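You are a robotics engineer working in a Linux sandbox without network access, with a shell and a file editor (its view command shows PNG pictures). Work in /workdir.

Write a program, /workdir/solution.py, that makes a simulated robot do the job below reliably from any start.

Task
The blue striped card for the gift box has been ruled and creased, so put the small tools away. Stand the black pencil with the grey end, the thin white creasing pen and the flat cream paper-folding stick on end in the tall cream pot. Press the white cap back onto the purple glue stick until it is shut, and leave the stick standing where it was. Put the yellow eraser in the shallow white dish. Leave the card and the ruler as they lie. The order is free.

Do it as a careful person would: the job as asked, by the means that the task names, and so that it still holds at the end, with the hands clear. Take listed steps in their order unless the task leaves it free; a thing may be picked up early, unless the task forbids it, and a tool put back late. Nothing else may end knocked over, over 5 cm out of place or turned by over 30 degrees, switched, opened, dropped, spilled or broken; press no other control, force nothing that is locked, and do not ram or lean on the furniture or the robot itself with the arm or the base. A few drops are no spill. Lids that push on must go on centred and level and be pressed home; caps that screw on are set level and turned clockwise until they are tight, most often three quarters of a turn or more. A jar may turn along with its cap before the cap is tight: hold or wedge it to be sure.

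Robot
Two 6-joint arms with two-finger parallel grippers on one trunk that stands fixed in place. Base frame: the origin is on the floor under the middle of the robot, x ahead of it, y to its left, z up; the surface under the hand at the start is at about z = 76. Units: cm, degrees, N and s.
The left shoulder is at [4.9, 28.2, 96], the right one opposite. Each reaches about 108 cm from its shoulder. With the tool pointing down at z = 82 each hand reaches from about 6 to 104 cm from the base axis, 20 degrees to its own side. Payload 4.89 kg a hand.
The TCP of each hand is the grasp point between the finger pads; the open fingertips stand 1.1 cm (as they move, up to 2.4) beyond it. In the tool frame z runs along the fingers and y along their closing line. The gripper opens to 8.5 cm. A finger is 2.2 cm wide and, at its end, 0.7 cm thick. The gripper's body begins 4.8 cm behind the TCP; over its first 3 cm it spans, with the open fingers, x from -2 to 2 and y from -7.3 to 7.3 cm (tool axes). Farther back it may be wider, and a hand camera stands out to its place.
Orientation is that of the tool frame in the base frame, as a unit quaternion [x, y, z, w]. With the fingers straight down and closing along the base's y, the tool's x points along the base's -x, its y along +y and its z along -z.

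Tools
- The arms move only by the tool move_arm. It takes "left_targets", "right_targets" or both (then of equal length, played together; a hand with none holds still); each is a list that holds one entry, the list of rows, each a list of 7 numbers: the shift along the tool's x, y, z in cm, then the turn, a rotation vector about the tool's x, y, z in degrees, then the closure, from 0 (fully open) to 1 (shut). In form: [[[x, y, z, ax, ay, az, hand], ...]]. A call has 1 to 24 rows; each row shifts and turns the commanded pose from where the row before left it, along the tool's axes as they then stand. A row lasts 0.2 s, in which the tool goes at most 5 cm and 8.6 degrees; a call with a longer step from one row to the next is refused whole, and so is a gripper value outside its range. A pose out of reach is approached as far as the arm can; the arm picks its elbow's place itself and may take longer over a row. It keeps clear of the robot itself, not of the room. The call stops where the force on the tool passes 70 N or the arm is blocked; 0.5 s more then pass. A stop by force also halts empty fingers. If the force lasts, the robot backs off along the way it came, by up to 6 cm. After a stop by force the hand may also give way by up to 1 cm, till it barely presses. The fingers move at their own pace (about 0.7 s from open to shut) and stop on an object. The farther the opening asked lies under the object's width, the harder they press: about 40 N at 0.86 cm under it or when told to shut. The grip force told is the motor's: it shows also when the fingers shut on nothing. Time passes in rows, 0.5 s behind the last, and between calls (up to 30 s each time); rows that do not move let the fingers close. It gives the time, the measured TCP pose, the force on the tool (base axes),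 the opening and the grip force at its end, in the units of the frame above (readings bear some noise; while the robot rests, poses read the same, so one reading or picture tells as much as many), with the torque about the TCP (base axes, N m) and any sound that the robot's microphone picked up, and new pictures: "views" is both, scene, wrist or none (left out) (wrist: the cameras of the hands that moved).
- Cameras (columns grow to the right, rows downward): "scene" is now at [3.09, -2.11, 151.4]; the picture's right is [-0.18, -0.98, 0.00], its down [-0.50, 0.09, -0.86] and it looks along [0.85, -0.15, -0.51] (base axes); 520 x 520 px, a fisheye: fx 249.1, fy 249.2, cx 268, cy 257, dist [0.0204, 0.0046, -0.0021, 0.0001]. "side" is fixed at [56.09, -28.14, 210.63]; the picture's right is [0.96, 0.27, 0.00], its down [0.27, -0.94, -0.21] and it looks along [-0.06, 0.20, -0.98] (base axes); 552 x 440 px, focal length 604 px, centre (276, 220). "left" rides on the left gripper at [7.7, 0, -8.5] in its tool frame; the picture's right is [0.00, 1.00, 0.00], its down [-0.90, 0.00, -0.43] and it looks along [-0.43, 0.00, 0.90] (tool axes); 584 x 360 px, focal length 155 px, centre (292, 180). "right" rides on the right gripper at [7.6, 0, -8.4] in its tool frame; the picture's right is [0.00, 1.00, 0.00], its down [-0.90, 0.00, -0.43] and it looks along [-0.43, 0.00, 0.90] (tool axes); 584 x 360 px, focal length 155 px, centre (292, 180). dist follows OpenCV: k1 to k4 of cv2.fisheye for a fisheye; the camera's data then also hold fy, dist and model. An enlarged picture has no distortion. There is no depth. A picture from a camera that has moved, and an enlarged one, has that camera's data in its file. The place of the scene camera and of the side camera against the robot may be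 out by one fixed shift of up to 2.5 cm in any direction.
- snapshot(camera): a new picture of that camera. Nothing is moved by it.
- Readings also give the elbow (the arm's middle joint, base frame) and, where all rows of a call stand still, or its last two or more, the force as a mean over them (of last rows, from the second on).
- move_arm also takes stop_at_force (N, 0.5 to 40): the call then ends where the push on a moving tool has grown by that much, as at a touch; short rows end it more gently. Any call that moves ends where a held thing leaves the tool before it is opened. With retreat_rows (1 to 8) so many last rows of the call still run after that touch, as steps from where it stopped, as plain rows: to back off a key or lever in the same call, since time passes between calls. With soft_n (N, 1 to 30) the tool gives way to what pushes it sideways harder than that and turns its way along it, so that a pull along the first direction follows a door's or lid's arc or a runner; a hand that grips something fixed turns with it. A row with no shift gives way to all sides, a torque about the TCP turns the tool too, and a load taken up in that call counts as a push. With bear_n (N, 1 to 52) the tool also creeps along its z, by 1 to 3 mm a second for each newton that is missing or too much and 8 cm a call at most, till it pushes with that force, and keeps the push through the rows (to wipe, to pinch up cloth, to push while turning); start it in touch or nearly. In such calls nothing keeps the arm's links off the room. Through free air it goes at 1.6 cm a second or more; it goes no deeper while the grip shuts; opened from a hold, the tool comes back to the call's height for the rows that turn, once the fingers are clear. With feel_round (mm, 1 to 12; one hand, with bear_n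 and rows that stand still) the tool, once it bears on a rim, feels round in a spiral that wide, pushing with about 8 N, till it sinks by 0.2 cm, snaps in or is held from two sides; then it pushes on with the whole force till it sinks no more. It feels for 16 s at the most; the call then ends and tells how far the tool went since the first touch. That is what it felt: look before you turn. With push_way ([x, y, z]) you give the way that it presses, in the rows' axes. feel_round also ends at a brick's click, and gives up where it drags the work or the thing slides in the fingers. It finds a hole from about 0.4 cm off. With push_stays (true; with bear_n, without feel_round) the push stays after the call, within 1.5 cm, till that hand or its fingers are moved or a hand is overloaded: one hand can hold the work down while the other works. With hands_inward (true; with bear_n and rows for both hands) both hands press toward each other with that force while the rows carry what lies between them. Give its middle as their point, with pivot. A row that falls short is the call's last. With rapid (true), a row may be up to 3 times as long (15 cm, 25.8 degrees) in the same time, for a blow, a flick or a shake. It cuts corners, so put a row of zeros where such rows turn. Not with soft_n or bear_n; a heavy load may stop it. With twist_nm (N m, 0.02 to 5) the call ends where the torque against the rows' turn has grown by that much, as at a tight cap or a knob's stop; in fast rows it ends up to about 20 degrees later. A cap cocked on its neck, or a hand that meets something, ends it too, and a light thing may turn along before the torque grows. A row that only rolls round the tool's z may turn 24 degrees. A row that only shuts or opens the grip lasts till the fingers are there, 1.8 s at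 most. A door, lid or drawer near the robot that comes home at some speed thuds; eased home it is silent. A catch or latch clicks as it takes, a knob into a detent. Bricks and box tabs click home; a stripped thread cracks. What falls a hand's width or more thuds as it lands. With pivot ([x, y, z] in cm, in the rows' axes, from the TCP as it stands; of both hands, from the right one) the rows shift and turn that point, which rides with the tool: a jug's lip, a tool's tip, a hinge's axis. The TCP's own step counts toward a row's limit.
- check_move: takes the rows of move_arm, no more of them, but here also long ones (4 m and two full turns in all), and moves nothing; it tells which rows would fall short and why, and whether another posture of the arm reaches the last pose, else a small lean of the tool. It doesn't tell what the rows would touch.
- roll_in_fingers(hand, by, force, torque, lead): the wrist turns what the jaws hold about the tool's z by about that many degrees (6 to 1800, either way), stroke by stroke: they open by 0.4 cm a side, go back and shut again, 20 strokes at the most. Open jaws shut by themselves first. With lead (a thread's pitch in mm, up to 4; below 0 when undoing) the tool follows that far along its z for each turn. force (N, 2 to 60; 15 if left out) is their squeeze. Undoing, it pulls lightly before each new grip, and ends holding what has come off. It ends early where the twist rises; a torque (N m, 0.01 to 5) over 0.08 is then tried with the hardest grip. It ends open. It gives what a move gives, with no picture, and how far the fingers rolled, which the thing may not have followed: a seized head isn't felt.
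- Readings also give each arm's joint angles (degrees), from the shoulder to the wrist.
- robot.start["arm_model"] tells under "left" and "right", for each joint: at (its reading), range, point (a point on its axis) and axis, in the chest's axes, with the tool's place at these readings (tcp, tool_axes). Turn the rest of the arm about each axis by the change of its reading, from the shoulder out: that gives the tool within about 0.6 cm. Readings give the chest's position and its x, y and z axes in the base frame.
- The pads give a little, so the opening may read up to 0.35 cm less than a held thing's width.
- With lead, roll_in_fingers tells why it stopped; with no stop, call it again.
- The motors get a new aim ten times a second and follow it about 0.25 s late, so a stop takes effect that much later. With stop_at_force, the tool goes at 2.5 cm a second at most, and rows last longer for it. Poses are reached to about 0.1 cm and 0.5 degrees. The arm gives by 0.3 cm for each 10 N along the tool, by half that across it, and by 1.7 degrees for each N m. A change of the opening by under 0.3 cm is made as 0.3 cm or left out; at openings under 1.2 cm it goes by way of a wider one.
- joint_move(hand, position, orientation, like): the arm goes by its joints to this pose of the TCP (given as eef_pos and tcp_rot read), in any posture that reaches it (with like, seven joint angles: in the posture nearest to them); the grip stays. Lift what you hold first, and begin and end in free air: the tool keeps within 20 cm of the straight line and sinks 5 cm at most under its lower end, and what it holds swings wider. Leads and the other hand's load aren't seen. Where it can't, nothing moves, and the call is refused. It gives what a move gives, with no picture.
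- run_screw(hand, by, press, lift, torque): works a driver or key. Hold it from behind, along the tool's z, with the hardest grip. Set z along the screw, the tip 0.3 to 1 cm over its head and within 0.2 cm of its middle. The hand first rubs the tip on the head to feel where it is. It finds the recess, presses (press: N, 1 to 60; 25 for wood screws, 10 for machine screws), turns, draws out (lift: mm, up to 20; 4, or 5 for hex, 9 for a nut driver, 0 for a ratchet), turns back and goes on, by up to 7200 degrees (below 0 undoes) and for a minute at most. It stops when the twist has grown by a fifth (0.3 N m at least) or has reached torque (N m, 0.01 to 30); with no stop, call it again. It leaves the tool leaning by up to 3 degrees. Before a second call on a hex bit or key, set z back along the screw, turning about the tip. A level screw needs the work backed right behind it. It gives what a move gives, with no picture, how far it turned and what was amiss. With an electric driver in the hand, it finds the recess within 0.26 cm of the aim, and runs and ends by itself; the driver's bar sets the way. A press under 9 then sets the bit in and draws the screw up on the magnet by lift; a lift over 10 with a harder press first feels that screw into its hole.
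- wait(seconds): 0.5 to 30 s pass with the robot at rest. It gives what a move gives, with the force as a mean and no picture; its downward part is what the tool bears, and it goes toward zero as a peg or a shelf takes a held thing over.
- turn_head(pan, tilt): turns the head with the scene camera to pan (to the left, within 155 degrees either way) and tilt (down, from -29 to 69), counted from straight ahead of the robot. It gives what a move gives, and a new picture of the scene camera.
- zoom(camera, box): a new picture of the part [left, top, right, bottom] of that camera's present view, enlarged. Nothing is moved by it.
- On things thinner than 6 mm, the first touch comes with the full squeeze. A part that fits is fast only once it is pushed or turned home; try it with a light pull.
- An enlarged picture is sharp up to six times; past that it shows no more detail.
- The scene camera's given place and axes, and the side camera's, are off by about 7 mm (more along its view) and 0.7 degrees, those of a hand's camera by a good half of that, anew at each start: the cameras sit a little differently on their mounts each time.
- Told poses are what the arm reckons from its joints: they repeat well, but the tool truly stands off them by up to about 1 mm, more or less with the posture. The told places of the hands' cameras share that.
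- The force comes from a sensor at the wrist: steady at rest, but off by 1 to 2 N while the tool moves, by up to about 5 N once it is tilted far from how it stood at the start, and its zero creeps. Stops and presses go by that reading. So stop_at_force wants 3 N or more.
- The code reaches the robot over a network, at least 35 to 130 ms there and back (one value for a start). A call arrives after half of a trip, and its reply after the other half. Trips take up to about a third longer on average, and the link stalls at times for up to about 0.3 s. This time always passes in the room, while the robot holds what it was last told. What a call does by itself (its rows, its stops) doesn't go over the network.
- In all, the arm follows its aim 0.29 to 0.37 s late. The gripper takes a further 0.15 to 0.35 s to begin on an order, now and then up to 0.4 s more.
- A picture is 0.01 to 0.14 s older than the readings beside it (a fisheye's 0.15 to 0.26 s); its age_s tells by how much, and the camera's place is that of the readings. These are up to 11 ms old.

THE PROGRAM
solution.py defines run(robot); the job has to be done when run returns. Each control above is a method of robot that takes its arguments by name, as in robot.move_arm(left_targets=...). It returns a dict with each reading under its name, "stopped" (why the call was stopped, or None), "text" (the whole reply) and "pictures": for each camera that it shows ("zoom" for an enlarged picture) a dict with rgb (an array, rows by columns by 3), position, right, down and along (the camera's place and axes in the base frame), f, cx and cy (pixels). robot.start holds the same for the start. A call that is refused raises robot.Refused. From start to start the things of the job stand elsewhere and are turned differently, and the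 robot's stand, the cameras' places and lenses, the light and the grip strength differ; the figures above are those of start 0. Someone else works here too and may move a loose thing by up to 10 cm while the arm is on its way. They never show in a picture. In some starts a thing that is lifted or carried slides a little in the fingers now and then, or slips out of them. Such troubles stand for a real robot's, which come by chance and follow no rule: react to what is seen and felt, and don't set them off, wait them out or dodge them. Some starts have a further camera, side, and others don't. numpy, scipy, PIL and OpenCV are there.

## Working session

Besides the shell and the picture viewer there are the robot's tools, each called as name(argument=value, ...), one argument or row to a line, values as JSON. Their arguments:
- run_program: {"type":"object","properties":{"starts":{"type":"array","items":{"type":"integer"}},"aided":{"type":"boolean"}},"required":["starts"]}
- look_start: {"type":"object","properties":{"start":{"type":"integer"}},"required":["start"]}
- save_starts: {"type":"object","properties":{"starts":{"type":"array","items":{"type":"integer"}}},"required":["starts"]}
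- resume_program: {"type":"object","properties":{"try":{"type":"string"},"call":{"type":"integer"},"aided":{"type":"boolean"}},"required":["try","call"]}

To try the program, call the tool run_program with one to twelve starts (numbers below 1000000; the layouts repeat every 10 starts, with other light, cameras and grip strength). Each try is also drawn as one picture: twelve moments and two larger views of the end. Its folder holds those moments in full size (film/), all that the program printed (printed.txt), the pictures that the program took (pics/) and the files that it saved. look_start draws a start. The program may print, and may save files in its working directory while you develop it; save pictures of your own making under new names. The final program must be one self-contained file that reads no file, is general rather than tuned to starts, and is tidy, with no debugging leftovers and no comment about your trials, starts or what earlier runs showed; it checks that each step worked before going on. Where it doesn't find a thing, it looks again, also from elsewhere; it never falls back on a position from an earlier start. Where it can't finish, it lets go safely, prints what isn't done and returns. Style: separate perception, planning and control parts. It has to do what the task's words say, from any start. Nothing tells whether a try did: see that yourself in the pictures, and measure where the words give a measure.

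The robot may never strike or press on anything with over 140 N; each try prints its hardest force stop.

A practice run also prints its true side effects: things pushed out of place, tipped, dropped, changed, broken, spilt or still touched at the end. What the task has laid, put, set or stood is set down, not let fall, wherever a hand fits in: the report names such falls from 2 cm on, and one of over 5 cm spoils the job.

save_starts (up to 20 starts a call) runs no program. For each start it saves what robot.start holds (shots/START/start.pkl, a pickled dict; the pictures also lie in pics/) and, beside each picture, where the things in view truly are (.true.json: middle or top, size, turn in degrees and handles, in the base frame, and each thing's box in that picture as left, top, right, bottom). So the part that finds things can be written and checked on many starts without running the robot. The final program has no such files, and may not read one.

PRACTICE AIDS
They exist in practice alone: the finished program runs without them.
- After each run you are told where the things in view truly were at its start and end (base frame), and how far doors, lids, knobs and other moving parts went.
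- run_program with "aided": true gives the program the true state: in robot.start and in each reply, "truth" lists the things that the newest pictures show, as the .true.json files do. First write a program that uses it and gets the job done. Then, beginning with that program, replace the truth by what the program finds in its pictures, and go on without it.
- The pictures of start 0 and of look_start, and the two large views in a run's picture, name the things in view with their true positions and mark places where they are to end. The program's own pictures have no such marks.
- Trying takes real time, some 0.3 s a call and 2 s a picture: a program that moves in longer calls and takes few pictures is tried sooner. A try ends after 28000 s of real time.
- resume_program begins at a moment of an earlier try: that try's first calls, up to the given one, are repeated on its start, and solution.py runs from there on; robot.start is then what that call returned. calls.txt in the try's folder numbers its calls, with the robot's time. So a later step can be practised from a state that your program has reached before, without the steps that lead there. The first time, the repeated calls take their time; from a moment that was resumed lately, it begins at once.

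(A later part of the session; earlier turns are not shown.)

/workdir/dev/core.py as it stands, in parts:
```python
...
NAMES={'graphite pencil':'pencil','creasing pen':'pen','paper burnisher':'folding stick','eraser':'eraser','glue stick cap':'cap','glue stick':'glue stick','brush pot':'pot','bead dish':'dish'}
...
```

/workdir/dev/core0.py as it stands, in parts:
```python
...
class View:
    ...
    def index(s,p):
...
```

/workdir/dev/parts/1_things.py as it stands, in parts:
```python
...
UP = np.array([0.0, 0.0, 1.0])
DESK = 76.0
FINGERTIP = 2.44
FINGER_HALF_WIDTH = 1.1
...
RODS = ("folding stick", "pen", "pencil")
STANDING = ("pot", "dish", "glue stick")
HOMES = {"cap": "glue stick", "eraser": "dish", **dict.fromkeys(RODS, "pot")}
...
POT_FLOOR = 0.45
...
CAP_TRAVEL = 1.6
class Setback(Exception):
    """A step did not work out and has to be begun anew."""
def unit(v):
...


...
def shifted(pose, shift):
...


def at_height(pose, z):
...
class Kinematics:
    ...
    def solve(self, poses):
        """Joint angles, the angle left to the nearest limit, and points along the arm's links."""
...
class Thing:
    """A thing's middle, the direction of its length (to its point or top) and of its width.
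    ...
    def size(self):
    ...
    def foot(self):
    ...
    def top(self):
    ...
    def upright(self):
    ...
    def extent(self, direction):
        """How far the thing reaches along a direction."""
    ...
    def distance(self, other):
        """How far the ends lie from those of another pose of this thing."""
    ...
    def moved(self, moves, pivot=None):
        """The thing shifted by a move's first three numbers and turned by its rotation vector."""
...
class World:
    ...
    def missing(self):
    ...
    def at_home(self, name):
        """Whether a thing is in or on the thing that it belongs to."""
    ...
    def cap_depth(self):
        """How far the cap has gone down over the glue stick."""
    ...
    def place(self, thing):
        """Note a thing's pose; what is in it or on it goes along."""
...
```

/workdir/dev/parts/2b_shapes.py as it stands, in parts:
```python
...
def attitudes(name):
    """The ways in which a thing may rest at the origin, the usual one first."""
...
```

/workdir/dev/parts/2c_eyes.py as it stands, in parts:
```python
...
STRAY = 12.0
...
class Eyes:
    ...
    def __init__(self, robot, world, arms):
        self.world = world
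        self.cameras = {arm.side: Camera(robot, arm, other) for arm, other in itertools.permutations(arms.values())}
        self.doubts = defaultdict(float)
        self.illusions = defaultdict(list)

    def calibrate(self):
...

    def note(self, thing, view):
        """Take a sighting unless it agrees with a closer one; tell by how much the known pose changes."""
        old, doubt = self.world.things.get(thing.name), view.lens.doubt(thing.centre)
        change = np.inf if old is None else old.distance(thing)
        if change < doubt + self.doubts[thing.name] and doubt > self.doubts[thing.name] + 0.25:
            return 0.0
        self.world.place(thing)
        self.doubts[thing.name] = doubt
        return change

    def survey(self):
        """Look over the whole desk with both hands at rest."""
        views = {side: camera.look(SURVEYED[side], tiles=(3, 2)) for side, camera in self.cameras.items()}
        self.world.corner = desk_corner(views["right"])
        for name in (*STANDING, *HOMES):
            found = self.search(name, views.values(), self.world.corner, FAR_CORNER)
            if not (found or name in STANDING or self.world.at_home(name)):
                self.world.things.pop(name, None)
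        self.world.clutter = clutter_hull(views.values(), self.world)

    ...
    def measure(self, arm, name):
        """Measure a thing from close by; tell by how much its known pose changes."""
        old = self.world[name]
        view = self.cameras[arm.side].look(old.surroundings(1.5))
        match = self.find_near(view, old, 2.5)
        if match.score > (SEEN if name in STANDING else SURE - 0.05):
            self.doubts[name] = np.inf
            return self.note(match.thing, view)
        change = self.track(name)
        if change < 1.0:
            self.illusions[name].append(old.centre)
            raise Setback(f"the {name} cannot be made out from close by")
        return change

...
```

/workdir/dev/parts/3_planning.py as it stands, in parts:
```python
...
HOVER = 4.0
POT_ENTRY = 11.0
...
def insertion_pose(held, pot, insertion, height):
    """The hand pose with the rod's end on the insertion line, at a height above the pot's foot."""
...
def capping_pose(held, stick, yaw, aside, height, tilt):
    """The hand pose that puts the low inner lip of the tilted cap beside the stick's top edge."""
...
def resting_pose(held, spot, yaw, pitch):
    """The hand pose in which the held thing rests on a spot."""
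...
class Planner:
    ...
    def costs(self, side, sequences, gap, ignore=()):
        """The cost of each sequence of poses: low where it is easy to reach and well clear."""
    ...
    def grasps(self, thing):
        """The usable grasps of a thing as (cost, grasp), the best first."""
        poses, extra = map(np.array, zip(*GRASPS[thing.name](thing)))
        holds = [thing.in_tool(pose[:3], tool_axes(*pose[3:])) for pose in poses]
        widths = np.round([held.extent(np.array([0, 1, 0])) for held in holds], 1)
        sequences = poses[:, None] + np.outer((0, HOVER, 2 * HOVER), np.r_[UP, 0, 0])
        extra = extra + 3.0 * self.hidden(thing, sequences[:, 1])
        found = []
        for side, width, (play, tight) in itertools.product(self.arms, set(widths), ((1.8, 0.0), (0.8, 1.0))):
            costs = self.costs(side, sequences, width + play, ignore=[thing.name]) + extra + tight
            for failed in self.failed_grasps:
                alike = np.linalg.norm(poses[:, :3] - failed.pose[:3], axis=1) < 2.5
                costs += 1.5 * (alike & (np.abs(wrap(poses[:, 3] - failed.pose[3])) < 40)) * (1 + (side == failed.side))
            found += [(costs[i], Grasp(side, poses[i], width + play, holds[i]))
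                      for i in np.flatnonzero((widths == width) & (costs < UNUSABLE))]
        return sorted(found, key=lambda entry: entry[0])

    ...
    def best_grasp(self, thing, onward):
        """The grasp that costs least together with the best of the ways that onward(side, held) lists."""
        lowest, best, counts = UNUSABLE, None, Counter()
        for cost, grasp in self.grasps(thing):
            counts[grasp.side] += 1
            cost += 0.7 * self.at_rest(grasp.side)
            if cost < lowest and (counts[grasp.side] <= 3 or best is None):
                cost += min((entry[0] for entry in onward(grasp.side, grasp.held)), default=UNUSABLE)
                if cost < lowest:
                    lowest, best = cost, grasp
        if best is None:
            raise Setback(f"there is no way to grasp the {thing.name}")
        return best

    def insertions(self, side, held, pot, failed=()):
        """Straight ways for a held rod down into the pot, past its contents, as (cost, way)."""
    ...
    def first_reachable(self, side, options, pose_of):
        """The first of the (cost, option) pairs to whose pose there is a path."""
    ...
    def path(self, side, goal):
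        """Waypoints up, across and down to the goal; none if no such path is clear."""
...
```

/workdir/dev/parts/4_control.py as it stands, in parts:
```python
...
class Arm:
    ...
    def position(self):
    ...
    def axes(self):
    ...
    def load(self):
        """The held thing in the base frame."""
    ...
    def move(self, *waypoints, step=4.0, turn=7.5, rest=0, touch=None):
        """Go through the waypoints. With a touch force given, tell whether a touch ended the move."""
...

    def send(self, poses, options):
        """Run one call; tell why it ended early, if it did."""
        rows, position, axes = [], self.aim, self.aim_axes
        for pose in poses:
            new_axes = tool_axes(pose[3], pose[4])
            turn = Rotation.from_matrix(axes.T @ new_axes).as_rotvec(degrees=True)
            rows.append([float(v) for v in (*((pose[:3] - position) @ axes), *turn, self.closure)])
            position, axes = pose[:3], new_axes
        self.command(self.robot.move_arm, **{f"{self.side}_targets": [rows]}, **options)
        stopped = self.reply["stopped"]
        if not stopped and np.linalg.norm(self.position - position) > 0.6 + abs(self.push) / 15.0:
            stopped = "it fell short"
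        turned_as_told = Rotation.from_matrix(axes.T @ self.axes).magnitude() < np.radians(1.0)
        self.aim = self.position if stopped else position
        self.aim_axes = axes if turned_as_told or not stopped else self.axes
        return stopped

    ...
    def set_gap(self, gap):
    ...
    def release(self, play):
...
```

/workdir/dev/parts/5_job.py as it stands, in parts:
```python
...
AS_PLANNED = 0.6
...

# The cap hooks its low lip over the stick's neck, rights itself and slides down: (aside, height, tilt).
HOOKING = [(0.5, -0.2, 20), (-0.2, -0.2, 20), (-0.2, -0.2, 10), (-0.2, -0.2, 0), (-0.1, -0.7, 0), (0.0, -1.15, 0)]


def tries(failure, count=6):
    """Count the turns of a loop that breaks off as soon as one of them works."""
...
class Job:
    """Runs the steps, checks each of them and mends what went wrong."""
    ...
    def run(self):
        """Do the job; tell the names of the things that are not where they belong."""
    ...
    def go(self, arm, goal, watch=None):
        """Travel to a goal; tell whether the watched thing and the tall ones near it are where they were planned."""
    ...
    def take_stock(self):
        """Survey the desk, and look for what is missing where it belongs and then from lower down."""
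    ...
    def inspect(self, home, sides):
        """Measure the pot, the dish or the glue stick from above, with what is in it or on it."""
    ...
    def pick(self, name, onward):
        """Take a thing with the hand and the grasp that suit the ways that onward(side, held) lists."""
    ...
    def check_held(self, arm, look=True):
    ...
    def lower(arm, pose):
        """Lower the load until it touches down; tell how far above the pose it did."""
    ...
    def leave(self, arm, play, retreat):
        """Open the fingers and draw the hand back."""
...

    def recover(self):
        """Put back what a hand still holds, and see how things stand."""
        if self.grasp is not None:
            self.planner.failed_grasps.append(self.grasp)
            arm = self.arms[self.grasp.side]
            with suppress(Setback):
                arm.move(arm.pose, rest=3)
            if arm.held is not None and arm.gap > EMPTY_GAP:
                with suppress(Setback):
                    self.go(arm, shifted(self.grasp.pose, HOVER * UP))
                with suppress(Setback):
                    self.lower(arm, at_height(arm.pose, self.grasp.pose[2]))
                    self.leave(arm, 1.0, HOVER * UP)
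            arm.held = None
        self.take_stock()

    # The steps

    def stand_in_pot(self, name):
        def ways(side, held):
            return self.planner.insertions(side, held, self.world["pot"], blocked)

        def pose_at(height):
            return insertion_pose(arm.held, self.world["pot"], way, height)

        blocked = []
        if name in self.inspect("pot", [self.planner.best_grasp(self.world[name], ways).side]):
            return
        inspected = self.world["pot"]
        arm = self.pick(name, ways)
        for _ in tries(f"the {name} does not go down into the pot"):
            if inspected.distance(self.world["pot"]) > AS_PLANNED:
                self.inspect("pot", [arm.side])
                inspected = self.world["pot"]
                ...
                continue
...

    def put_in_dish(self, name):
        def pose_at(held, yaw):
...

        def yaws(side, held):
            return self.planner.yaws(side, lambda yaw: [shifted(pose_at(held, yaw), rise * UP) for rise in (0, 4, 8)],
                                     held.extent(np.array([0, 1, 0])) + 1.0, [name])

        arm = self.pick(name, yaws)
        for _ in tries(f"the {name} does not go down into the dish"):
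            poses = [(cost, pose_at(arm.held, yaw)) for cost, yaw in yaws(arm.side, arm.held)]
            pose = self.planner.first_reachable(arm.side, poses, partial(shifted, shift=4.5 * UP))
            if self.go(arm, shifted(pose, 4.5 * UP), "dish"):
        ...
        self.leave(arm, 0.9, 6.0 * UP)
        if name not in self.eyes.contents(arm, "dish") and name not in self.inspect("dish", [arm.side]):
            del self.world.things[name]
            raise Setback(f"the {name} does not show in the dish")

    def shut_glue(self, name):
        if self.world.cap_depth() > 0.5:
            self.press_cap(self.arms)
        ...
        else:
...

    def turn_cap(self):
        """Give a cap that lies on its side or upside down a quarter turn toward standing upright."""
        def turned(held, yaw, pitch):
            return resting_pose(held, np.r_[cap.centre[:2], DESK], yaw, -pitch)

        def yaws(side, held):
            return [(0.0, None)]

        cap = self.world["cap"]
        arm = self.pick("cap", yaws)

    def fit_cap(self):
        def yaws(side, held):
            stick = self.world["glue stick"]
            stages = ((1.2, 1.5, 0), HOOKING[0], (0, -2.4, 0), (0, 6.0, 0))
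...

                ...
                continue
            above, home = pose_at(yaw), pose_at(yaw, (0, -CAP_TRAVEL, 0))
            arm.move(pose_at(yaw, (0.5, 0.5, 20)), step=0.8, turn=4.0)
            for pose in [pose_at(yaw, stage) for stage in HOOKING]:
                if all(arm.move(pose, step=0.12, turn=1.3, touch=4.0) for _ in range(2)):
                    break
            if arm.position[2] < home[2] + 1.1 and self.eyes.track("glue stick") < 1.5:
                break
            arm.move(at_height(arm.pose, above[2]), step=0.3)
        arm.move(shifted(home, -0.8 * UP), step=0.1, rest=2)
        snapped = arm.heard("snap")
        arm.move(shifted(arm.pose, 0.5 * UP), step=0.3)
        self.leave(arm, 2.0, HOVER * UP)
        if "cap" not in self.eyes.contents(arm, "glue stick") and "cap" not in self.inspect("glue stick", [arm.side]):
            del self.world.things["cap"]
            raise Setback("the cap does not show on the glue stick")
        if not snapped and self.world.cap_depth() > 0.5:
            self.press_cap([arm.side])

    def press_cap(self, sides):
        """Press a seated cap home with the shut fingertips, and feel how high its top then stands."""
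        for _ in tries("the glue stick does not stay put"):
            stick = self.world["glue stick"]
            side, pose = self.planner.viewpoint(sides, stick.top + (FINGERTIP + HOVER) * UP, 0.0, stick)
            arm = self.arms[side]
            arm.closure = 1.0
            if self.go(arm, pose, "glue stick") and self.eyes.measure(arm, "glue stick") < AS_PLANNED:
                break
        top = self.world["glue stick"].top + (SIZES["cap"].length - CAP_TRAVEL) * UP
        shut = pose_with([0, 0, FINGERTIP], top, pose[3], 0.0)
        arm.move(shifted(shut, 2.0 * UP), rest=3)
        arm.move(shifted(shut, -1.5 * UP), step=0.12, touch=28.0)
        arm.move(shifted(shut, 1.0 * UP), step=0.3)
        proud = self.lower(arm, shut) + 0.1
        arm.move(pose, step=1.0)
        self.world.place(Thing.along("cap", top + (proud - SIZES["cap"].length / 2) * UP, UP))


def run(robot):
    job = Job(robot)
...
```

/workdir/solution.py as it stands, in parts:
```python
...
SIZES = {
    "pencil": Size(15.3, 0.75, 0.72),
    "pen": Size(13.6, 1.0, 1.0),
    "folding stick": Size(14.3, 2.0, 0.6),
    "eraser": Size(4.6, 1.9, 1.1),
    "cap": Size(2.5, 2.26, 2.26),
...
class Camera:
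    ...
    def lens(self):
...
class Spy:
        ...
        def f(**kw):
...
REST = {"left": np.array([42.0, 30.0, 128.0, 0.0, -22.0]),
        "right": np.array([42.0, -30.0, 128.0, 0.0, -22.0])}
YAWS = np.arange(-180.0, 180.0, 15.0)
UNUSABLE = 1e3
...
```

```bash
cd /workdir/dev; python - <<'E'
s=open('parts/5_job.py').read()
a=s.index('    def turn_cap'); b=s.index('    def fit_cap')
s=s[:a]+'''    def turn_cap(self):
        """Give a cap that lies on its side or upside down a quarter turn toward standing upright."""
        def turned(grasp):
            pose = resting_pose(grasp.held, spot, grasp.pose[3], -grasp.pose[4])
            return [(self.planner.costs(grasp.side, [[pose]], grasp.gap, ["cap"])[0], pose)]

        spot = np.r_[self.world["cap"].centre[:2], DESK]
        arm = self.pick("cap", turned)
        _, pose = turned(self.grasp._replace(held=arm.held))[0]
        self.go(arm, shifted(pose, HOVER * UP))
        self.lower(arm, pose)
        self.leave(arm, 1.5, HOVER * UP)

'''+s[b:]
s=s.replace('''        def ways(side, held):
            return self.planner.insertions(side, held, self.world["pot"], blocked)

        def pose_at(height):
            return insertion_pose(arm.held, self.world["pot"], way, height)

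        blocked = []
''','''        def ways(hand):
            return self.planner.insertions(hand.side, hand.held, pot, blocked)

        def pose_at(way, height=POT_ENTRY):
            return insertion_pose(arm.held, pot, way, height)

        pot, blocked = self.world["pot"], []
''')
a=s.index('        inspected = self.world["pot"]\n        arm = self.pick'); b=s.index('    def put_in_dish')
s=s[:a]+'''        pot = self.world["pot"]
        arm = self.pick(name, ways)
        for _ in tries(f"the {name} does not go down into the pot"):
            if pot.distance(self.world["pot"]) > AS_PLANNED:
                self.inspect("pot", [arm.side])
                pot = self.world["pot"]
            way = self.planner.first_reachable(arm.side, ways(arm), pose_at)
            if not self.go(arm, pose_at(way), "pot"):
                continue
            self.check_held(arm)
            if not arm.move(pose_at(way, POT_ENTRY - 1.0), pose_at(way, POT_FLOOR + 0.9), step=0.4, touch=3.0):
                arm.move(pose_at(way, POT_FLOOR - 1.0), step=0.15, touch=3.0)
            self.check_held(arm, look=False)
            if self.eyes.track("pot") < 1.5:
                if arm.position[2] < pose_at(way, POT_FLOOR + 1.3)[2]:
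                    break
                blocked.append(way)
            arm.move(pose_at(way), step=1.0)
        self.leave(arm, 0.8, -4.0 * arm.axes[:, 2])
        self.confirm(arm, name)

'''+s[b:]
s=s.replace('''        def yaws(side, held):
            return self.planner.yaws(side, lambda yaw: [shifted(pose_at(held, yaw), rise * UP) for rise in (0, 4, 8)],
                                     held.extent(np.array([0, 1, 0])) + 1.0, [name])
''','''        def poses(hand):
            def way_down(yaw):
                return [shifted(pose_at(hand.held, yaw), rise * UP) for rise in (8, 4, 0)]

            yaws = self.planner.yaws(hand.side, way_down, hand.held.extent(CLOSING) + 1.0, [name])
            return [(cost, pose_at(hand.held, yaw)) for cost, yaw in yaws]
''').replace('''        arm = self.pick(name, yaws)
        for _ in tries(f"the {name} does not go down into the dish"):
            poses = [(cost, pose_at(arm.held, yaw)) for cost, yaw in yaws(arm.side, arm.held)]
            pose = self.planner.first_reachable(arm.side, poses, ''','''        arm = self.pick(name, poses)
        for _ in tries(f"the {name} does not go down into the dish"):
            pose = self.planner.first_reachable(arm.side, poses(arm), ''')
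s=s.replace('''        if name not in self.eyes.contents(arm, "dish") and name not in self.inspect("dish", [arm.side]):
            del self.world.things[name]
            raise Setback(f"the {name} does not show in the dish")
''','''        self.confirm(arm, name)
''')
s=s.replace('''        if "cap" not in self.eyes.contents(arm, "glue stick") and "cap" not in self.inspect("glue stick", [arm.side]):
            del self.world.things["cap"]
            raise Setback("the cap does not show on the glue stick")
''','''        self.confirm(arm, "cap")
''')
s=s.replace('''        def yaws(side, held):
            stick = self.world["glue stick"]
            stages = ((1.2, 1.5, 0), HOOKING[0], (0, -2.4, 0), (0, 6.0, 0))
            return self.planner.yaws(side, lambda yaw: [capping_pose(held, stick, yaw, *stage) for stage in stages],
                                     4.0, ["cap", "glue stick"], stick)

        def pose_at(yaw, stage=(1.2, 1.5, 0)):''','''        def yaws(hand):
            def stages(yaw):
                return [capping_pose(hand.held, stick, yaw, *stage) for stage in (CAP_READY, *HOOKING, CAP_PRESSED)]

            stick = self.world["glue stick"]
            return self.planner.yaws(hand.side, stages, 4.0, ["cap", "glue stick"], stick)

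        def pose_at(yaw, stage=CAP_READY):''').replace("yaws(arm.side, arm.held)","yaws(arm)")
s=s.replace('''            above, home = pose_at(yaw), pose_at(yaw, (0, -CAP_TRAVEL, 0))
            arm.move(pose_at(yaw, (0.5, 0.5, 20)), step=0.8, turn=4.0)
            for pose in [pose_at(yaw, stage) for stage in HOOKING]:
                if all(arm.move(pose, step=0.12, turn=1.3, touch=4.0) for _ in range(2)):
                    break
            if arm.position[2] < home[2] + 1.1 and self.eyes.track("glue stick") < 1.5:
                break
            arm.move(at_height(arm.pose, above[2]), step=0.3)
        arm.move(shifted(home, -0.8 * UP), step=0.1, rest=2)
''','''            ready, tilted, pressed = (pose_at(yaw, stage) for stage in (CAP_READY, CAP_TILTED, CAP_PRESSED))
            arm.move(tilted, step=0.8, turn=4.0)
            arm.feel_along([pose_at(yaw, stage) for stage in HOOKING])
            if arm.load.foot[2] < self.world["glue stick"].top[2] - SEATED and self.eyes.track("glue stick") < 1.5:
                break
            arm.move(at_height(arm.pose, ready[2]), step=0.3)
        arm.move(pressed, step=0.1, rest=2)
''').replace("cap_depth() > 0.5","cap_depth() > SEATED")
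s=s.replace('''# The cap hooks its low lip over the stick's neck, rights itself and slides down: (aside, height, tilt).
''','''# The tilted cap hooks its low lip over the stick's neck, rights itself and slides down: (aside, height, tilt).
CAP_READY = (1.2, 1.5, 0)
CAP_TILTED = (0.5, 0.5, 20)
''').replace("(0.0, -1.15, 0)]\n","(0.0, -1.15, 0)]\nCAP_PRESSED = (0.0, -CAP_TRAVEL - 0.8, 0)\nSEATED = 0.5\n")
a=s.index('    def press_cap'); b=s.index('def run(robot)')
s=s[:a]+'''    def press_cap(self, sides):
        """Press a seated cap home with the shut fingertips."""
        for _ in tries("the glue stick does not stay put"):
            stick = self.world["glue stick"]
            side, pose = self.planner.viewpoint(sides, stick.top + (FINGERTIP + HOVER) * UP, 0.0, stick)
            arm = self.arms[side]
            if self.go(arm, pose, "glue stick") and self.eyes.measure(arm, "glue stick") < AS_PLANNED:
                break
        pose = shifted(pose, self.world["glue stick"].top - stick.top)
        arm.set_gap(0.0)
        arm.move(shifted(pose, -1.5 * UP))
        arm.move(shifted(pose, -(HOVER + 0.6) * UP), step=0.12, touch=28.0)
        arm.move(pose, step=0.5)
        self.confirm(arm, "cap")


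'''+s[b:]
s=s.replace('''    def recover(self):''','''    def confirm(self, arm, name):
        """See that a thing is where it belongs: from where the hand is, else from above."""
        if name not in self.eyes.contents(arm, HOMES[name]) and name not in self.inspect(HOMES[name], [arm.side]):
            del self.world.things[name]
            raise Setback(f"the {name} does not show at the {HOMES[name]}")

    def recover(self):''')
a=s.index('    def recover(self)'); b=s.index('    # The steps')
s=s[:a]+'''    def recover(self):
        """Put back what a hand still holds, and see how things stand."""
        if self.grasp is not None:
            self.planner.failed_grasps.append(self.grasp)
        for arm in self.arms.values():
            if arm.held is not None:
                with suppress(Setback):
                    arm.set_gap(0.0)
                    self.check_held(arm, look=False)
                    with suppress(Setback):
                        self.go(arm, shifted(self.grasp.pose, HOVER * UP))
                    self.lower(arm, at_height(arm.pose, self.grasp.pose[2]))
                arm.release(1.0)
        self.take_stock()

'''+s[b:]
s=s.replace("onward(side, held) lists","onward(grasp) lists")
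open('parts/5_job.py','w').write(s)
s=open('parts/3_planning.py').read()
s=s.replace("onward(side, held) lists","onward(grasp) lists").replace("onward(grasp.side, grasp.held)","onward(grasp)").replace("np.array([0, 1, 0])","CLOSING")
open('parts/3_planning.py','w').write(s)
s=open('parts/1_things.py').read()
s=s.replace("DESK = 76.0\n","CLOSING = np.array([0.0, 1.0, 0.0])\nDESK = 76.0\n")
open('parts/1_things.py','w').write(s)
s=open('parts/4_control.py').read()
s=s.replace('''    def send(self''','''    def feel_along(self, waypoints):
        """Creep through the waypoints until the tool is stopped twice on the way to one of them."""
        for pose in waypoints:
            if all(self.move(pose, step=0.11, turn=1.3, touch=4.0) for _ in range(2)):
                return

    def send(self''')
open('parts/4_control.py','w').write(s)
s=open('parts/2c_eyes.py').read()
a=s.index('    def note('); b=s.index('    def survey')
s=s[:a]+'''    def note(self, thing, view):
        """Take a sighting unless it agrees with a closer one; tell by how much the known pose changes.

        A camera errs alike each time it looks from one place, so its last sighting from there shows small moves.
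        """
        old, doubt = self.world.things.get(thing.name), view.lens.doubt(thing.centre)
        change, tolerance = np.inf if old is None else old.distance(thing), doubt + self.doubts[thing.name]
        viewpoint = (thing.name, *view.lens.position.round())
        if viewpoint in self.sightings:
            tolerance *= 2 * (self.sightings[viewpoint].distance(thing) < 0.8)
        self.sightings[viewpoint] = thing
        if change < tolerance and doubt > self.doubts[thing.name] + 0.25:
            return 0.0
        self.world.place(thing)
        self.doubts[thing.name] = doubt
        return change

'''+s[b:]
s=s.replace("        self.illusions = defaultdict(list)\n","        self.sightings = {}\n        self.illusions = defaultdict(list)\n").replace("self.doubts[name] = np.inf","self.doubts[name] = STRAY")
open('parts/2c_eyes.py','w').write(s)
E
cat > build.sh <<'E'
#!/bin/bash
cd /workdir
cat dev/parts/{0_head,1_things,2a_camera,2b_shapes,2c_eyes,3_planning,4_control,5_job}.py > solution.py
cp solution.py dev/clean.py
for x in "$@"; do cat dev/$x.py >> solution.py; done
E
cat > fake.py <<'E'
import sys,time,io,contextlib; sys.path[:0]=['/workdir/dev']
from common import load
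import clean as S
from clean import *
START=load(0)[0]
class Robot:
    class Refused(Exception): pass
    def __init__(s): s.start=START; s.r={k:v for k,v in START.items() if k!='pictures'}; s.r.update(stopped=None,text=''); s.t=0; s.swings=0
    def move_arm(s,left_targets=None,right_targets=None,**kw):
        k='left' if left_targets else 'right'; rows=(left_targets or right_targets)[0]; r=s.r=dict(s.r); assert len(rows)<=24
        p=np.array(r[k+'_eef_pos']); R=Rotation.from_quat(r[k+'_tcp_rot'])
        for w in rows:
            assert np.linalg.norm(w[:3])<=5 and np.linalg.norm(w[3:6])<=8.6
            p=p+R.apply(w[:3]); R=R*Rotation.from_rotvec(w[3:6],degrees=True)
        s.t+=0.2*len(rows)+0.6; r[k+'_eef_pos']=p; r[k+'_tcp_rot']=R.as_quat(); r[k+'_finger_gap']=8.5*(1-w[6]) if w[6]<1 else s.job.grasp.held.extent(CLOSING); r['text']='heard: snap' if np.random.rand()<.7 else ''
        return r
    def joint_move(s,hand,position,orientation,like):
        s.swings+=1; r=s.r=dict(s.r); r[hand+'_eef_pos']=position; r[hand+'_tcp_rot']=orientation; return r
class FEyes:
    def __init__(s,robot,world,arms): s.w=world; s.T=robot.T
    def calibrate(s): pass
    def survey(s):
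        s.w.corner=np.array([30,-60.])
        for n in s.w.missing(): s.w.things[n]=s.T[n]
    def track(s,n): return 0.
    def measure(s,a,n): return 0.
    def measure_held(s,a): pass
    def contents(s,a,h):
        if h=='pot':
            for n in RODS:
                if s.w.at_home(n):
                    t=s.w[n]; p=s.w['pot']; sg=np.sign(t.axis[2]); up=t.axis*sg; f=t.centre-up*t.size.length/2; f[2]=DESK+.45; m=f+up*8.55/up[2]; d=unit(up*[1,1,0])
                    while np.linalg.norm((m-p.top)[:2])<2.28: m=m+0.03*d
                    up=unit(m-f); s.w.things[n]=Thing(n,f+up*t.size.length/2,up*sg,t.across)
        return [n for n in HOMES if s.w.at_home(n)]
S.Eyes=FEyes
def layout(seed,sep):
    g=np.random.default_rng(seed); T={}
    for n in (*STANDING,*HOMES):
        while 1:
            A=attitudes(n); a=A[0] if g.random()<.75 else A[g.integers(len(A))]
            t=a.moved(np.r_[g.uniform(37,92),g.uniform(-45,38),DESK,0,0,g.uniform(0,360)]); P=np.linspace(t.foot,t.top,12)
            if all(np.linalg.norm((P[:,None]-np.linspace(o.foot,o.top,12))[...,:2],axis=-1).min()>sep+(t.size.width+o.size.width)/2 for o in T.values()): T[n]=t; break
    return T
def one(seed):
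    r=Robot(); r.T=layout(seed,1.5); j=r.job=S.Job(r); o=io.StringIO(); t0=time.process_time()
    with contextlib.redirect_stdout(o): left=j.run()
    return r,j,left,o.getvalue(),time.process_time()-t0
if __name__=='__main__':
    S.ROUNDS=1; ts=[]
    for seed in (range(*map(int,sys.argv[1].split(':'))) if ':' in sys.argv[1] else map(int,sys.argv[1:])):
        r,j,left,o,dt=one(seed); ts.append((r.t,dt))
        if o or left or r.swings: print(seed,'LEFT',[(n,r.T[n].centre[:2].round(0).tolist(),round(r.T[n].axis[2]),r.T[HOMES[n]].centre[:2].round(0).tolist()) for n in left],'swings',r.swings,dict(Counter(l[17:] for l in o.splitlines())))
    print(len(ts),np.mean(ts,0),np.max(ts,0))
E
./build.sh; export OMP_NUM_THREADS=1 OPENBLAS_NUM_THREADS=1; python fake.py 0:50 > /tmp/s.txt 2>&1 & python fake.py 50:100; wait; cat /tmp/s.txt
```

```text
52 LEFT [] swings 0 {'folding stick: the right hand has no way to where its load belongs.': 1}
53 LEFT [('folding stick', [43.0, 31.0], 0, [77.0, -18.0]), ('pencil', [63.0, 11.0], 0, [77.0, -18.0])] swings 0 {'folding stick: there is no place to look from.': 4, 'pencil: there is no place to look from.': 4}
54 LEFT [('pen', [89.0, 34.0], 0, [66.0, -38.0])] swings 0 {'pen: there is no place to look from.': 4}
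56 LEFT [('cap', [84.0, 37.0], -1, [51.0, -42.0]), ('folding stick', [59.0, -26.0], 0, [38.0, 36.0]), ('pen', [59.0, 18.0], 0, [38.0, 36.0])] swings 0 {'cap: there is no way to grasp the cap.': 2, 'folding stick: the right arm has no clear path.': 4, 'pen: the right arm has no clear path.': 4}
57 LEFT [('cap', [67.0, 9.0], 0, [56.0, -29.0])] swings 0 {'cap: there is no way to grasp the cap.': 4}
58 LEFT [('cap', [51.0, 1.0], 0, [88.0, -1.0])] swings 0 {'cap: there is no way to grasp the cap.': 3}
59 LEFT [('pen', [90.0, 20.0], 0, [82.0, -35.0]), ('pencil', [53.0, 36.0], 0, [82.0, -35.0])] swings 0 {'pen: there is no way to grasp the pen.': 4, 'pencil: there is no place to look from.': 4}
60 LEFT [('pen', [87.0, 37.0], 0, [38.0, -40.0])] swings 0 {'pen: the left arm has no clear path.': 4}
62 LEFT [('folding stick', [55.0, 6.0], 0, [78.0, 20.0]), ('pen', [59.0, -32.0], 0, [78.0, 20.0]), ('pencil', [71.0, -38.0], 0, [78.0, 20.0])] swings 0 {'folding stick: there is no place to look from.': 4, 'pen: there is no place to look from.': 4, 'pencil: there is no place to look from.': 4}
63 LEFT [('cap', [58.0, -17.0], 1, [91.0, -4.0]), ('folding stick', [38.0, 37.0], 0, [92.0, -29.0]), ('pen', [81.0, 25.0], 0, [92.0, -29.0])] swings 0 {'cap: there is no way to grasp the cap.': 4, 'folding stick: the right hand has no way to where its load belongs.': 4, 'pen: there is no way to grasp the pen.': 4, 'pencil: the right hand has no way to where its load belongs.': 1}
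64 LEFT [('pen', [50.0, 30.0], 0, [66.0, -40.0])] swings 0 {'folding stick: there is no place to look from.': 1, 'pen: there is no place to look from.': 4}
65 LEFT [('cap', [92.0, -31.0], 1, [64.0, 30.0])] swings 0 {'cap: there is no way to grasp the cap.': 4}
67 LEFT [('cap', [90.0, 15.0], 0, [87.0, -26.0])] swings 0 {'cap: there is no way to grasp the cap.': 4}
68 LEFT [('cap', [54.0, -45.0], 0, [47.0, -31.0]), ('folding stick', [59.0, -27.0], 0, [84.0, 11.0]), ('pen', [48.0, -38.0], 0, [84.0, 11.0]), ('pencil', [72.0, 2.0], 0, [84.0, 11.0])] swings 0 {'cap: there is no way to grasp the cap.': 4, 'folding stick: there is no place to look from.': 4, 'pen: there is no place to look from.': 4, 'pencil: there is no place to look from.': 4}
69 LEFT [('pencil', [66.0, 18.0], 0, [66.0, 27.0])] swings 0 {'pencil: there is no way to grasp the pencil.': 4}
70 LEFT [] swings 1 {}
72 LEFT [('folding stick', [79.0, 1.0], 0, [37.0, -26.0]), ('pen', [64.0, 35.0], 0, [37.0, -26.0])] swings 0 {'folding stick: the left arm has no clear path.': 4, 'pen: the left arm has no clear path.': 4}
73 LEFT [('cap', [81.0, -35.0], -1, [77.0, -38.0])] swings 0 {'cap: there is no way to grasp the cap.': 4}
0 LEFT [('cap', [77.0, -30.0], -1, [88.0, 23.0]), ('folding stick', [74.0, 9.0], 0, [52.0, -42.0]), ('pen', [92.0, 36.0], 0, [52.0, -42.0])] swings 0 {'cap: there is no way to grasp the cap.': 2, 'folding stick: there is no place to look from.': 4, 'pen: there is no place to look from.': 4}
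Traceback (most recent call last):
  File "/workdir/dev/fake.py", line 52, in <module>
    r,j,left,o,dt=one(seed); ts.append((r.t,dt))
                  ~~~^^^^^^
  File "/workdir/dev/fake.py", line 47, in one
    with contextlib.redirect_stdout(o): left=j.run()
                                             ~~~~~^^
  File "/workdir/dev/clean.py", line 1344, in run
    self.persist(steps[name], name)
    ~~~~~~~~~~~~^^^^^^^^^^^^^^^^^^^
  File "/workdir/dev/clean.py", line 1357, in persist
    step(name)
    ~~~~^^^^^^
  File "/workdir/dev/clean.py", line 1502, in stand_in_pot
    if name in self.inspect("pot", [self.planner.best_grasp(self.world[name], ways).side]):
               ~~~~~~~~~~~~^^^^^^^^^^^^^^^^^^^^^^^^^^^^^^^^^^^^^^^^^^^^^^^^^^^^^^^^^^^^^^^
  File "/workdir/dev/clean.py", line 1419, in inspect
    self.go(arm, pose)
    ~~~~~~~^^^^^^^^^^^
  File "/workdir/dev/clean.py", line 1373, in go
    arm.travel(stretch)
    ~~~~~~~~~~^^^^^^^^^
  File "/workdir/dev/clean.py", line 1281, in travel
    self.move(*waypoints, step=4.0 if self.held is None else 3.0)
    ~~~~~~~~~^^^^^^^^^^^^^^^^^^^^^^^^^^^^^^^^^^^^^^^^^^^^^^^^^^^^
  File "/workdir/dev/clean.py", line 1236, in move
    stopped = self.send(chunk, options)
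  File "/workdir/dev/clean.py", line 1257, in send
    self.command(self.robot.move_arm, **{f"{self.side}_targets": [rows]}, **options)
    ~~~~~~~~~~~~^^^^^^^^^^^^^^^^^^^^^^^^^^^^^^^^^^^^^^^^^^^^^^^^^^^^^^^^^^^^^^^^^^^^
  File "/workdir/dev/clean.py", line 1268, in command
    self.reply = control(**arguments)
                 ~~~~~~~^^^^^^^^^^^^^
  File "/workdir/dev/fake.py", line 15, in move_arm
    s.t+=0.2*len(rows)+0.6; r[k+'_eef_pos']=p; r[k+'_tcp_rot']=R.as_quat(); r[k+'_finger_gap']=8.5*(1-w[6]) if w[6]<1 else s.job.grasp.held.extent(CLOSING); r['text']='heard: snap' if np.random.rand()<.7 else ''
                                                                                                                           ^^^^^^^^^^^^^^^^
AttributeError: 'NoneType' object has no attribute 'held'Traceback (most recent call last):
  File "/workdir/dev/fake.py", line 52, in <module>
    r,j,left,o,dt=one(seed); ts.append((r.t,dt))
                  ~~~^^^^^^
  File "/workdir/dev/fake.py", line 47, in one
    with contextlib.redirect_stdout(o): left=j.run()
                                             ~~~~~^^
  File "/workdir/dev/clean.py", line 1344, in run
    self.persist(steps[name], name)
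    ~~~~~~~~~~~~^^^^^^^^^^^^^^^^^^^
  File "/workdir/dev/clean.py", line 1357, in persist
    step(name)
    ~~~~^^^^^^
  File "/workdir/dev/clean.py", line 1502, in stand_in_pot
    if name in self.inspect("pot", [self.planner.best_grasp(self.world[name], ways).side]):
               ~~~~~~~~~~~~^^^^^^^^^^^^^^^^^^^^^^^^^^^^^^^^^^^^^^^^^^^^^^^^^^^^^^^^^^^^^^^
  File "/workdir/dev/clean.py", line 1419, in inspect
    self.go(arm, pose)
    ~~~~~~~^^^^^^^^^^^
  File "/workdir/dev/clean.py", line 1373, in go
    arm.travel(stretch)
    ~~~~~~~~~~^^^^^^^^^
  File "/workdir/dev/clean.py", line 1281, in travel
    self.move(*waypoints, step=4.0 if self.held is None else 3.0)
    ~~~~~~~~~^^^^^^^^^^^^^^^^^^^^^^^^^^^^^^^^^^^^^^^^^^^^^^^^^^^^
  File "/workdir/dev/clean.py", line 1236, in move
    stopped = self.send(chunk, options)
  File "/workdir/dev/clean.py", line 1257, in send
    self.command(self.robot.move_arm, **{f"{self.side}_targets": [rows]}, **options)
    ~~~~~~~~~~~~^^^^^^^^^^^^^^^^^^^^^^^^^^^^^^^^^^^^^^^^^^^^^^^^^^^^^^^^^^^^^^^^^^^^
  File "/workdir/dev/clean.py", line 1268, in command
    self.reply = control(**arguments)
                 ~~~~~~~^^^^^^^^^^^^^
  File "/workdir/dev/fake.py", line 15, in move_arm
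    s.t+=0.2*len(rows)+0.6; r[k+'_eef_pos']=p; r[k+'_tcp_rot']=R.as_quat(); r[k+'_finger_gap']=8.5*(1-w[6]) if w[6]<1 else s.job.grasp.held.extent(CLOSING); r['text']='heard: snap' if np.random.rand()<.7 else ''
                                                                                                                           ^^^^^^^^^^^^^^^^
AttributeError: 'NoneType' object has no attribute 'held'
```

```bash
cd /workdir/dev; wc -l parts/*; cat > t1.py <<'E'
from fake import *
from core import NAMES
for i in range(10):
    s,T=load(i); D={NAMES[t['name']]:t for t in T if t['name'] in NAMES}
    print(i,' '.join(f"{n[:6]}({D[n]['centre'][0]:.0f},{D[n]['centre'][1]:.0f})" for n in SIZES if n in D), s['left_eef_pos'],s['right_eef_pos'])
r=Robot(); r.T={}; 
for rest in ([42,30,128,0,-22],[32,32,130,0,-26],None):
    if rest: REST['left'][:]=rest; REST['right'][:]=np.array(rest)*[1,-1,1,1,1]
    j=S.Job(r); P=j.planner; j.world.corner=np.array([30,-60.])
    if not rest: P.resting={k:v[:0] for k,v in P.resting.items()}
    print(rest,[x.round(0) for x in j.arms['left'].kinematics.solve(REST['left'][None])[:2]])
    for x in (90,75,60,45,38):
        print(x,' | '.join(' '.join(f"{(P.costs('left',[[np.r_[x,y,DESK+h,yaw,p]] for yaw in YAWS],3.)<UNUSABLE).sum():2d}" for y in(35,20,5,-10,-20,-30,-40)) for h,p in((2.5,20),(21,0),(23,-52),(2.7,45),(2.7,-45))))
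E
python t1.py
```

```text
   21 parts/0_head.py
  275 parts/1_things.py
  174 parts/2a_camera.py
  271 parts/2b_shapes.py
  161 parts/2c_eyes.py
  267 parts/3_planning.py
  127 parts/4_control.py
  332 parts/5_job.py
 1628 total
0 pencil(72,28) pen(81,-9) foldin(71,-12) eraser(67,3) cap(48,10) glue s(41,-4) pot(48,2) dish(52,-31) [62.71, 23.95, 111.43] [52.95, -18.41, 111.49]
1 pencil(90,9) pen(75,-10) foldin(78,-24) eraser(72,-28) cap(48,0) glue s(43,-2) pot(50,-13) dish(56,-42) [46.36, 9.87, 115.38] [65.28, -45.69, 107.56]
2 pencil(69,12) pen(66,-18) foldin(75,-26) eraser(78,-6) cap(53,0) glue s(66,16) pot(44,3) dish(62,-38) [55.59, 22.55, 113.16] [56.42, -36.19, 108.08]
3 pencil(76,29) pen(65,-14) foldin(70,6) eraser(89,-9) cap(48,10) glue s(56,21) pot(50,-5) dish(53,-36) [52.09, 20.52, 107.55] [66.56, -22.36, 106.31]
4 pencil(80,11) pen(73,-14) foldin(73,-21) eraser(86,-16) cap(48,5) glue s(66,1) pot(55,9) dish(43,-26) [54.61, 12.61, 115.41] [49.46, -26.25, 114.01]
5 pencil(74,16) pen(75,-36) foldin(76,-11) eraser(66,-10) cap(48,0) glue s(61,-2) pot(66,-25) dish(42,-13) [53.89, 15.67, 116.8] [56.91, -32.25, 111.21]
6 pencil(70,16) pen(70,-16) foldin(74,-3) eraser(84,-32) cap(43,5) glue s(37,15) pot(54,12) dish(56,-8) [51.56, 21.99, 113.97] [49.51, -26.36, 110.5]
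7 pencil(82,7) pen(55,-7) foldin(57,-23) eraser(77,-21) cap(43,5) glue s(41,35) pot(41,-3) dish(42,-26) [60.87, 22.94, 113.57] [50.27, -24.77, 111.92]
8 pencil(66,23) pen(64,-5) foldin(74,-18) eraser(71,6) cap(48,10) glue s(43,29) pot(48,-7) dish(42,-33) [51.33, 22.67, 108.1] [59.82, -27.36, 114.06]
9 pencil(65,0) pen(65,-12) foldin(72,-23) eraser(70,-34) cap(43,0) glue s(56,7) pot(43,-33) dish(38,-16) [59.57, 11.15, 106.96] [67.22, -40.22, 106.4]
[42, 30, 128, 0, -22] [array([[ -3., -28.,  98.,  92.,  89.,  -3.]]), array([9.])]
90 18 15 11  2  0  0  0 | 23 23  0  0  0  0  0 | 13 12 10  7  4  0  0 |  8  7  5  2  0  0  0 |  8  7  5  2  0  0  0
75 23 22 23 15 10  0  0 | 23 22 23 23  0  0  0 | 19 17 15 12 10  7  0 | 18 15 11  7  4  1  0 | 16 15 11  7  4  1  0
60 23 23 22 23 23 13  4 | 22 22 22 23 23  0  0 | 22 22 21 16 13 11  8 | 18 18 18 13  9  5  1 | 16 16 16 13  9  5  1
45 23 23 23 23 23 22 11 | 23 23 23 23 23 22  0 | 17 20 21 21 17 13 11 | 17 19 19 18 15  9  6 | 15 17 16 16 15  9  6
38 18 23 23 23 22 23 14 | 23 23 23 23 22 23  0 | 14 16 21 20 18 15 12 | 17 18 19 19 18 11  5 | 14 15 17 16 16 11  5
[32, 32, 130, 0, -26] [array([[-14., -44., 102.,  83.,  84., -12.]]), array([-16.])]
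90 18 15 11  2  0  0  0 | 23 23  0  0  0  0  0 | 13 12 10  7  4  0  0 |  8  7  5  2  0  0  0 |  8  7  5  2  0  0  0
75 23 22 23 15 10  0  0 | 23 22 23 23  0  0  0 | 19 17 15 12 10  7  0 | 18 15 11  7  4  1  0 | 16 15 11  7  4  1  0
60 23 23 22 23 23 13  4 | 22 22 22 23 23  0  0 | 22 22 21 16 13 11  8 | 18 18 18 13  9  5  1 | 16 16 16 13  9  5  1
45 23 23 23 23 23 22 11 | 23 23 23 23 23 22  0 | 17 20 21 22 17 13 11 | 17 19 19 18 15  9  6 | 15 17 16 16 15  9  6
38 18 23 23 23 22 23 14 | 23 23 23 23 22 23  0 | 14 16 21 21 19 15 12 | 17 18 19 19 18 11  5 | 14 15 17 16 16 11  5
None [array([[-14., -44., 102.,  83.,  84., -12.]]), array([-16.])]
90 18 15 11  2  0  0  0 | 23 23  0  0  0  0  0 | 13 12 10  7  4  0  0 |  8  7  5  2  0  0  0 |  8  7  5  2  0  0  0
75 23 22 23 15 10  0  0 | 23 22 23 23  0  0  0 | 19 17 15 12 10  7  0 | 18 15 11  7  4  1  0 | 16 15 11  7  4  1  0
60 23 23 22 23 23 13  4 | 22 22 22 23 23  0  0 | 22 22 21 16 13 11  8 | 18 18 18 13  9  5  1 | 16 16 16 13  9  5  1
45 23 23 23 23 23 22 11 | 23 23 23 23 23 22  0 | 17 20 21 22 17 13 11 | 17 19 19 18 15  9  6 | 15 17 16 16 15  9  6
38 18 23 23 23 22 23 14 | 23 23 23 23 22 23  0 | 14 16 21 21 19 15 12 | 17 18 19 19 18 11  5 | 14 15 17 16 16 11  5
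```

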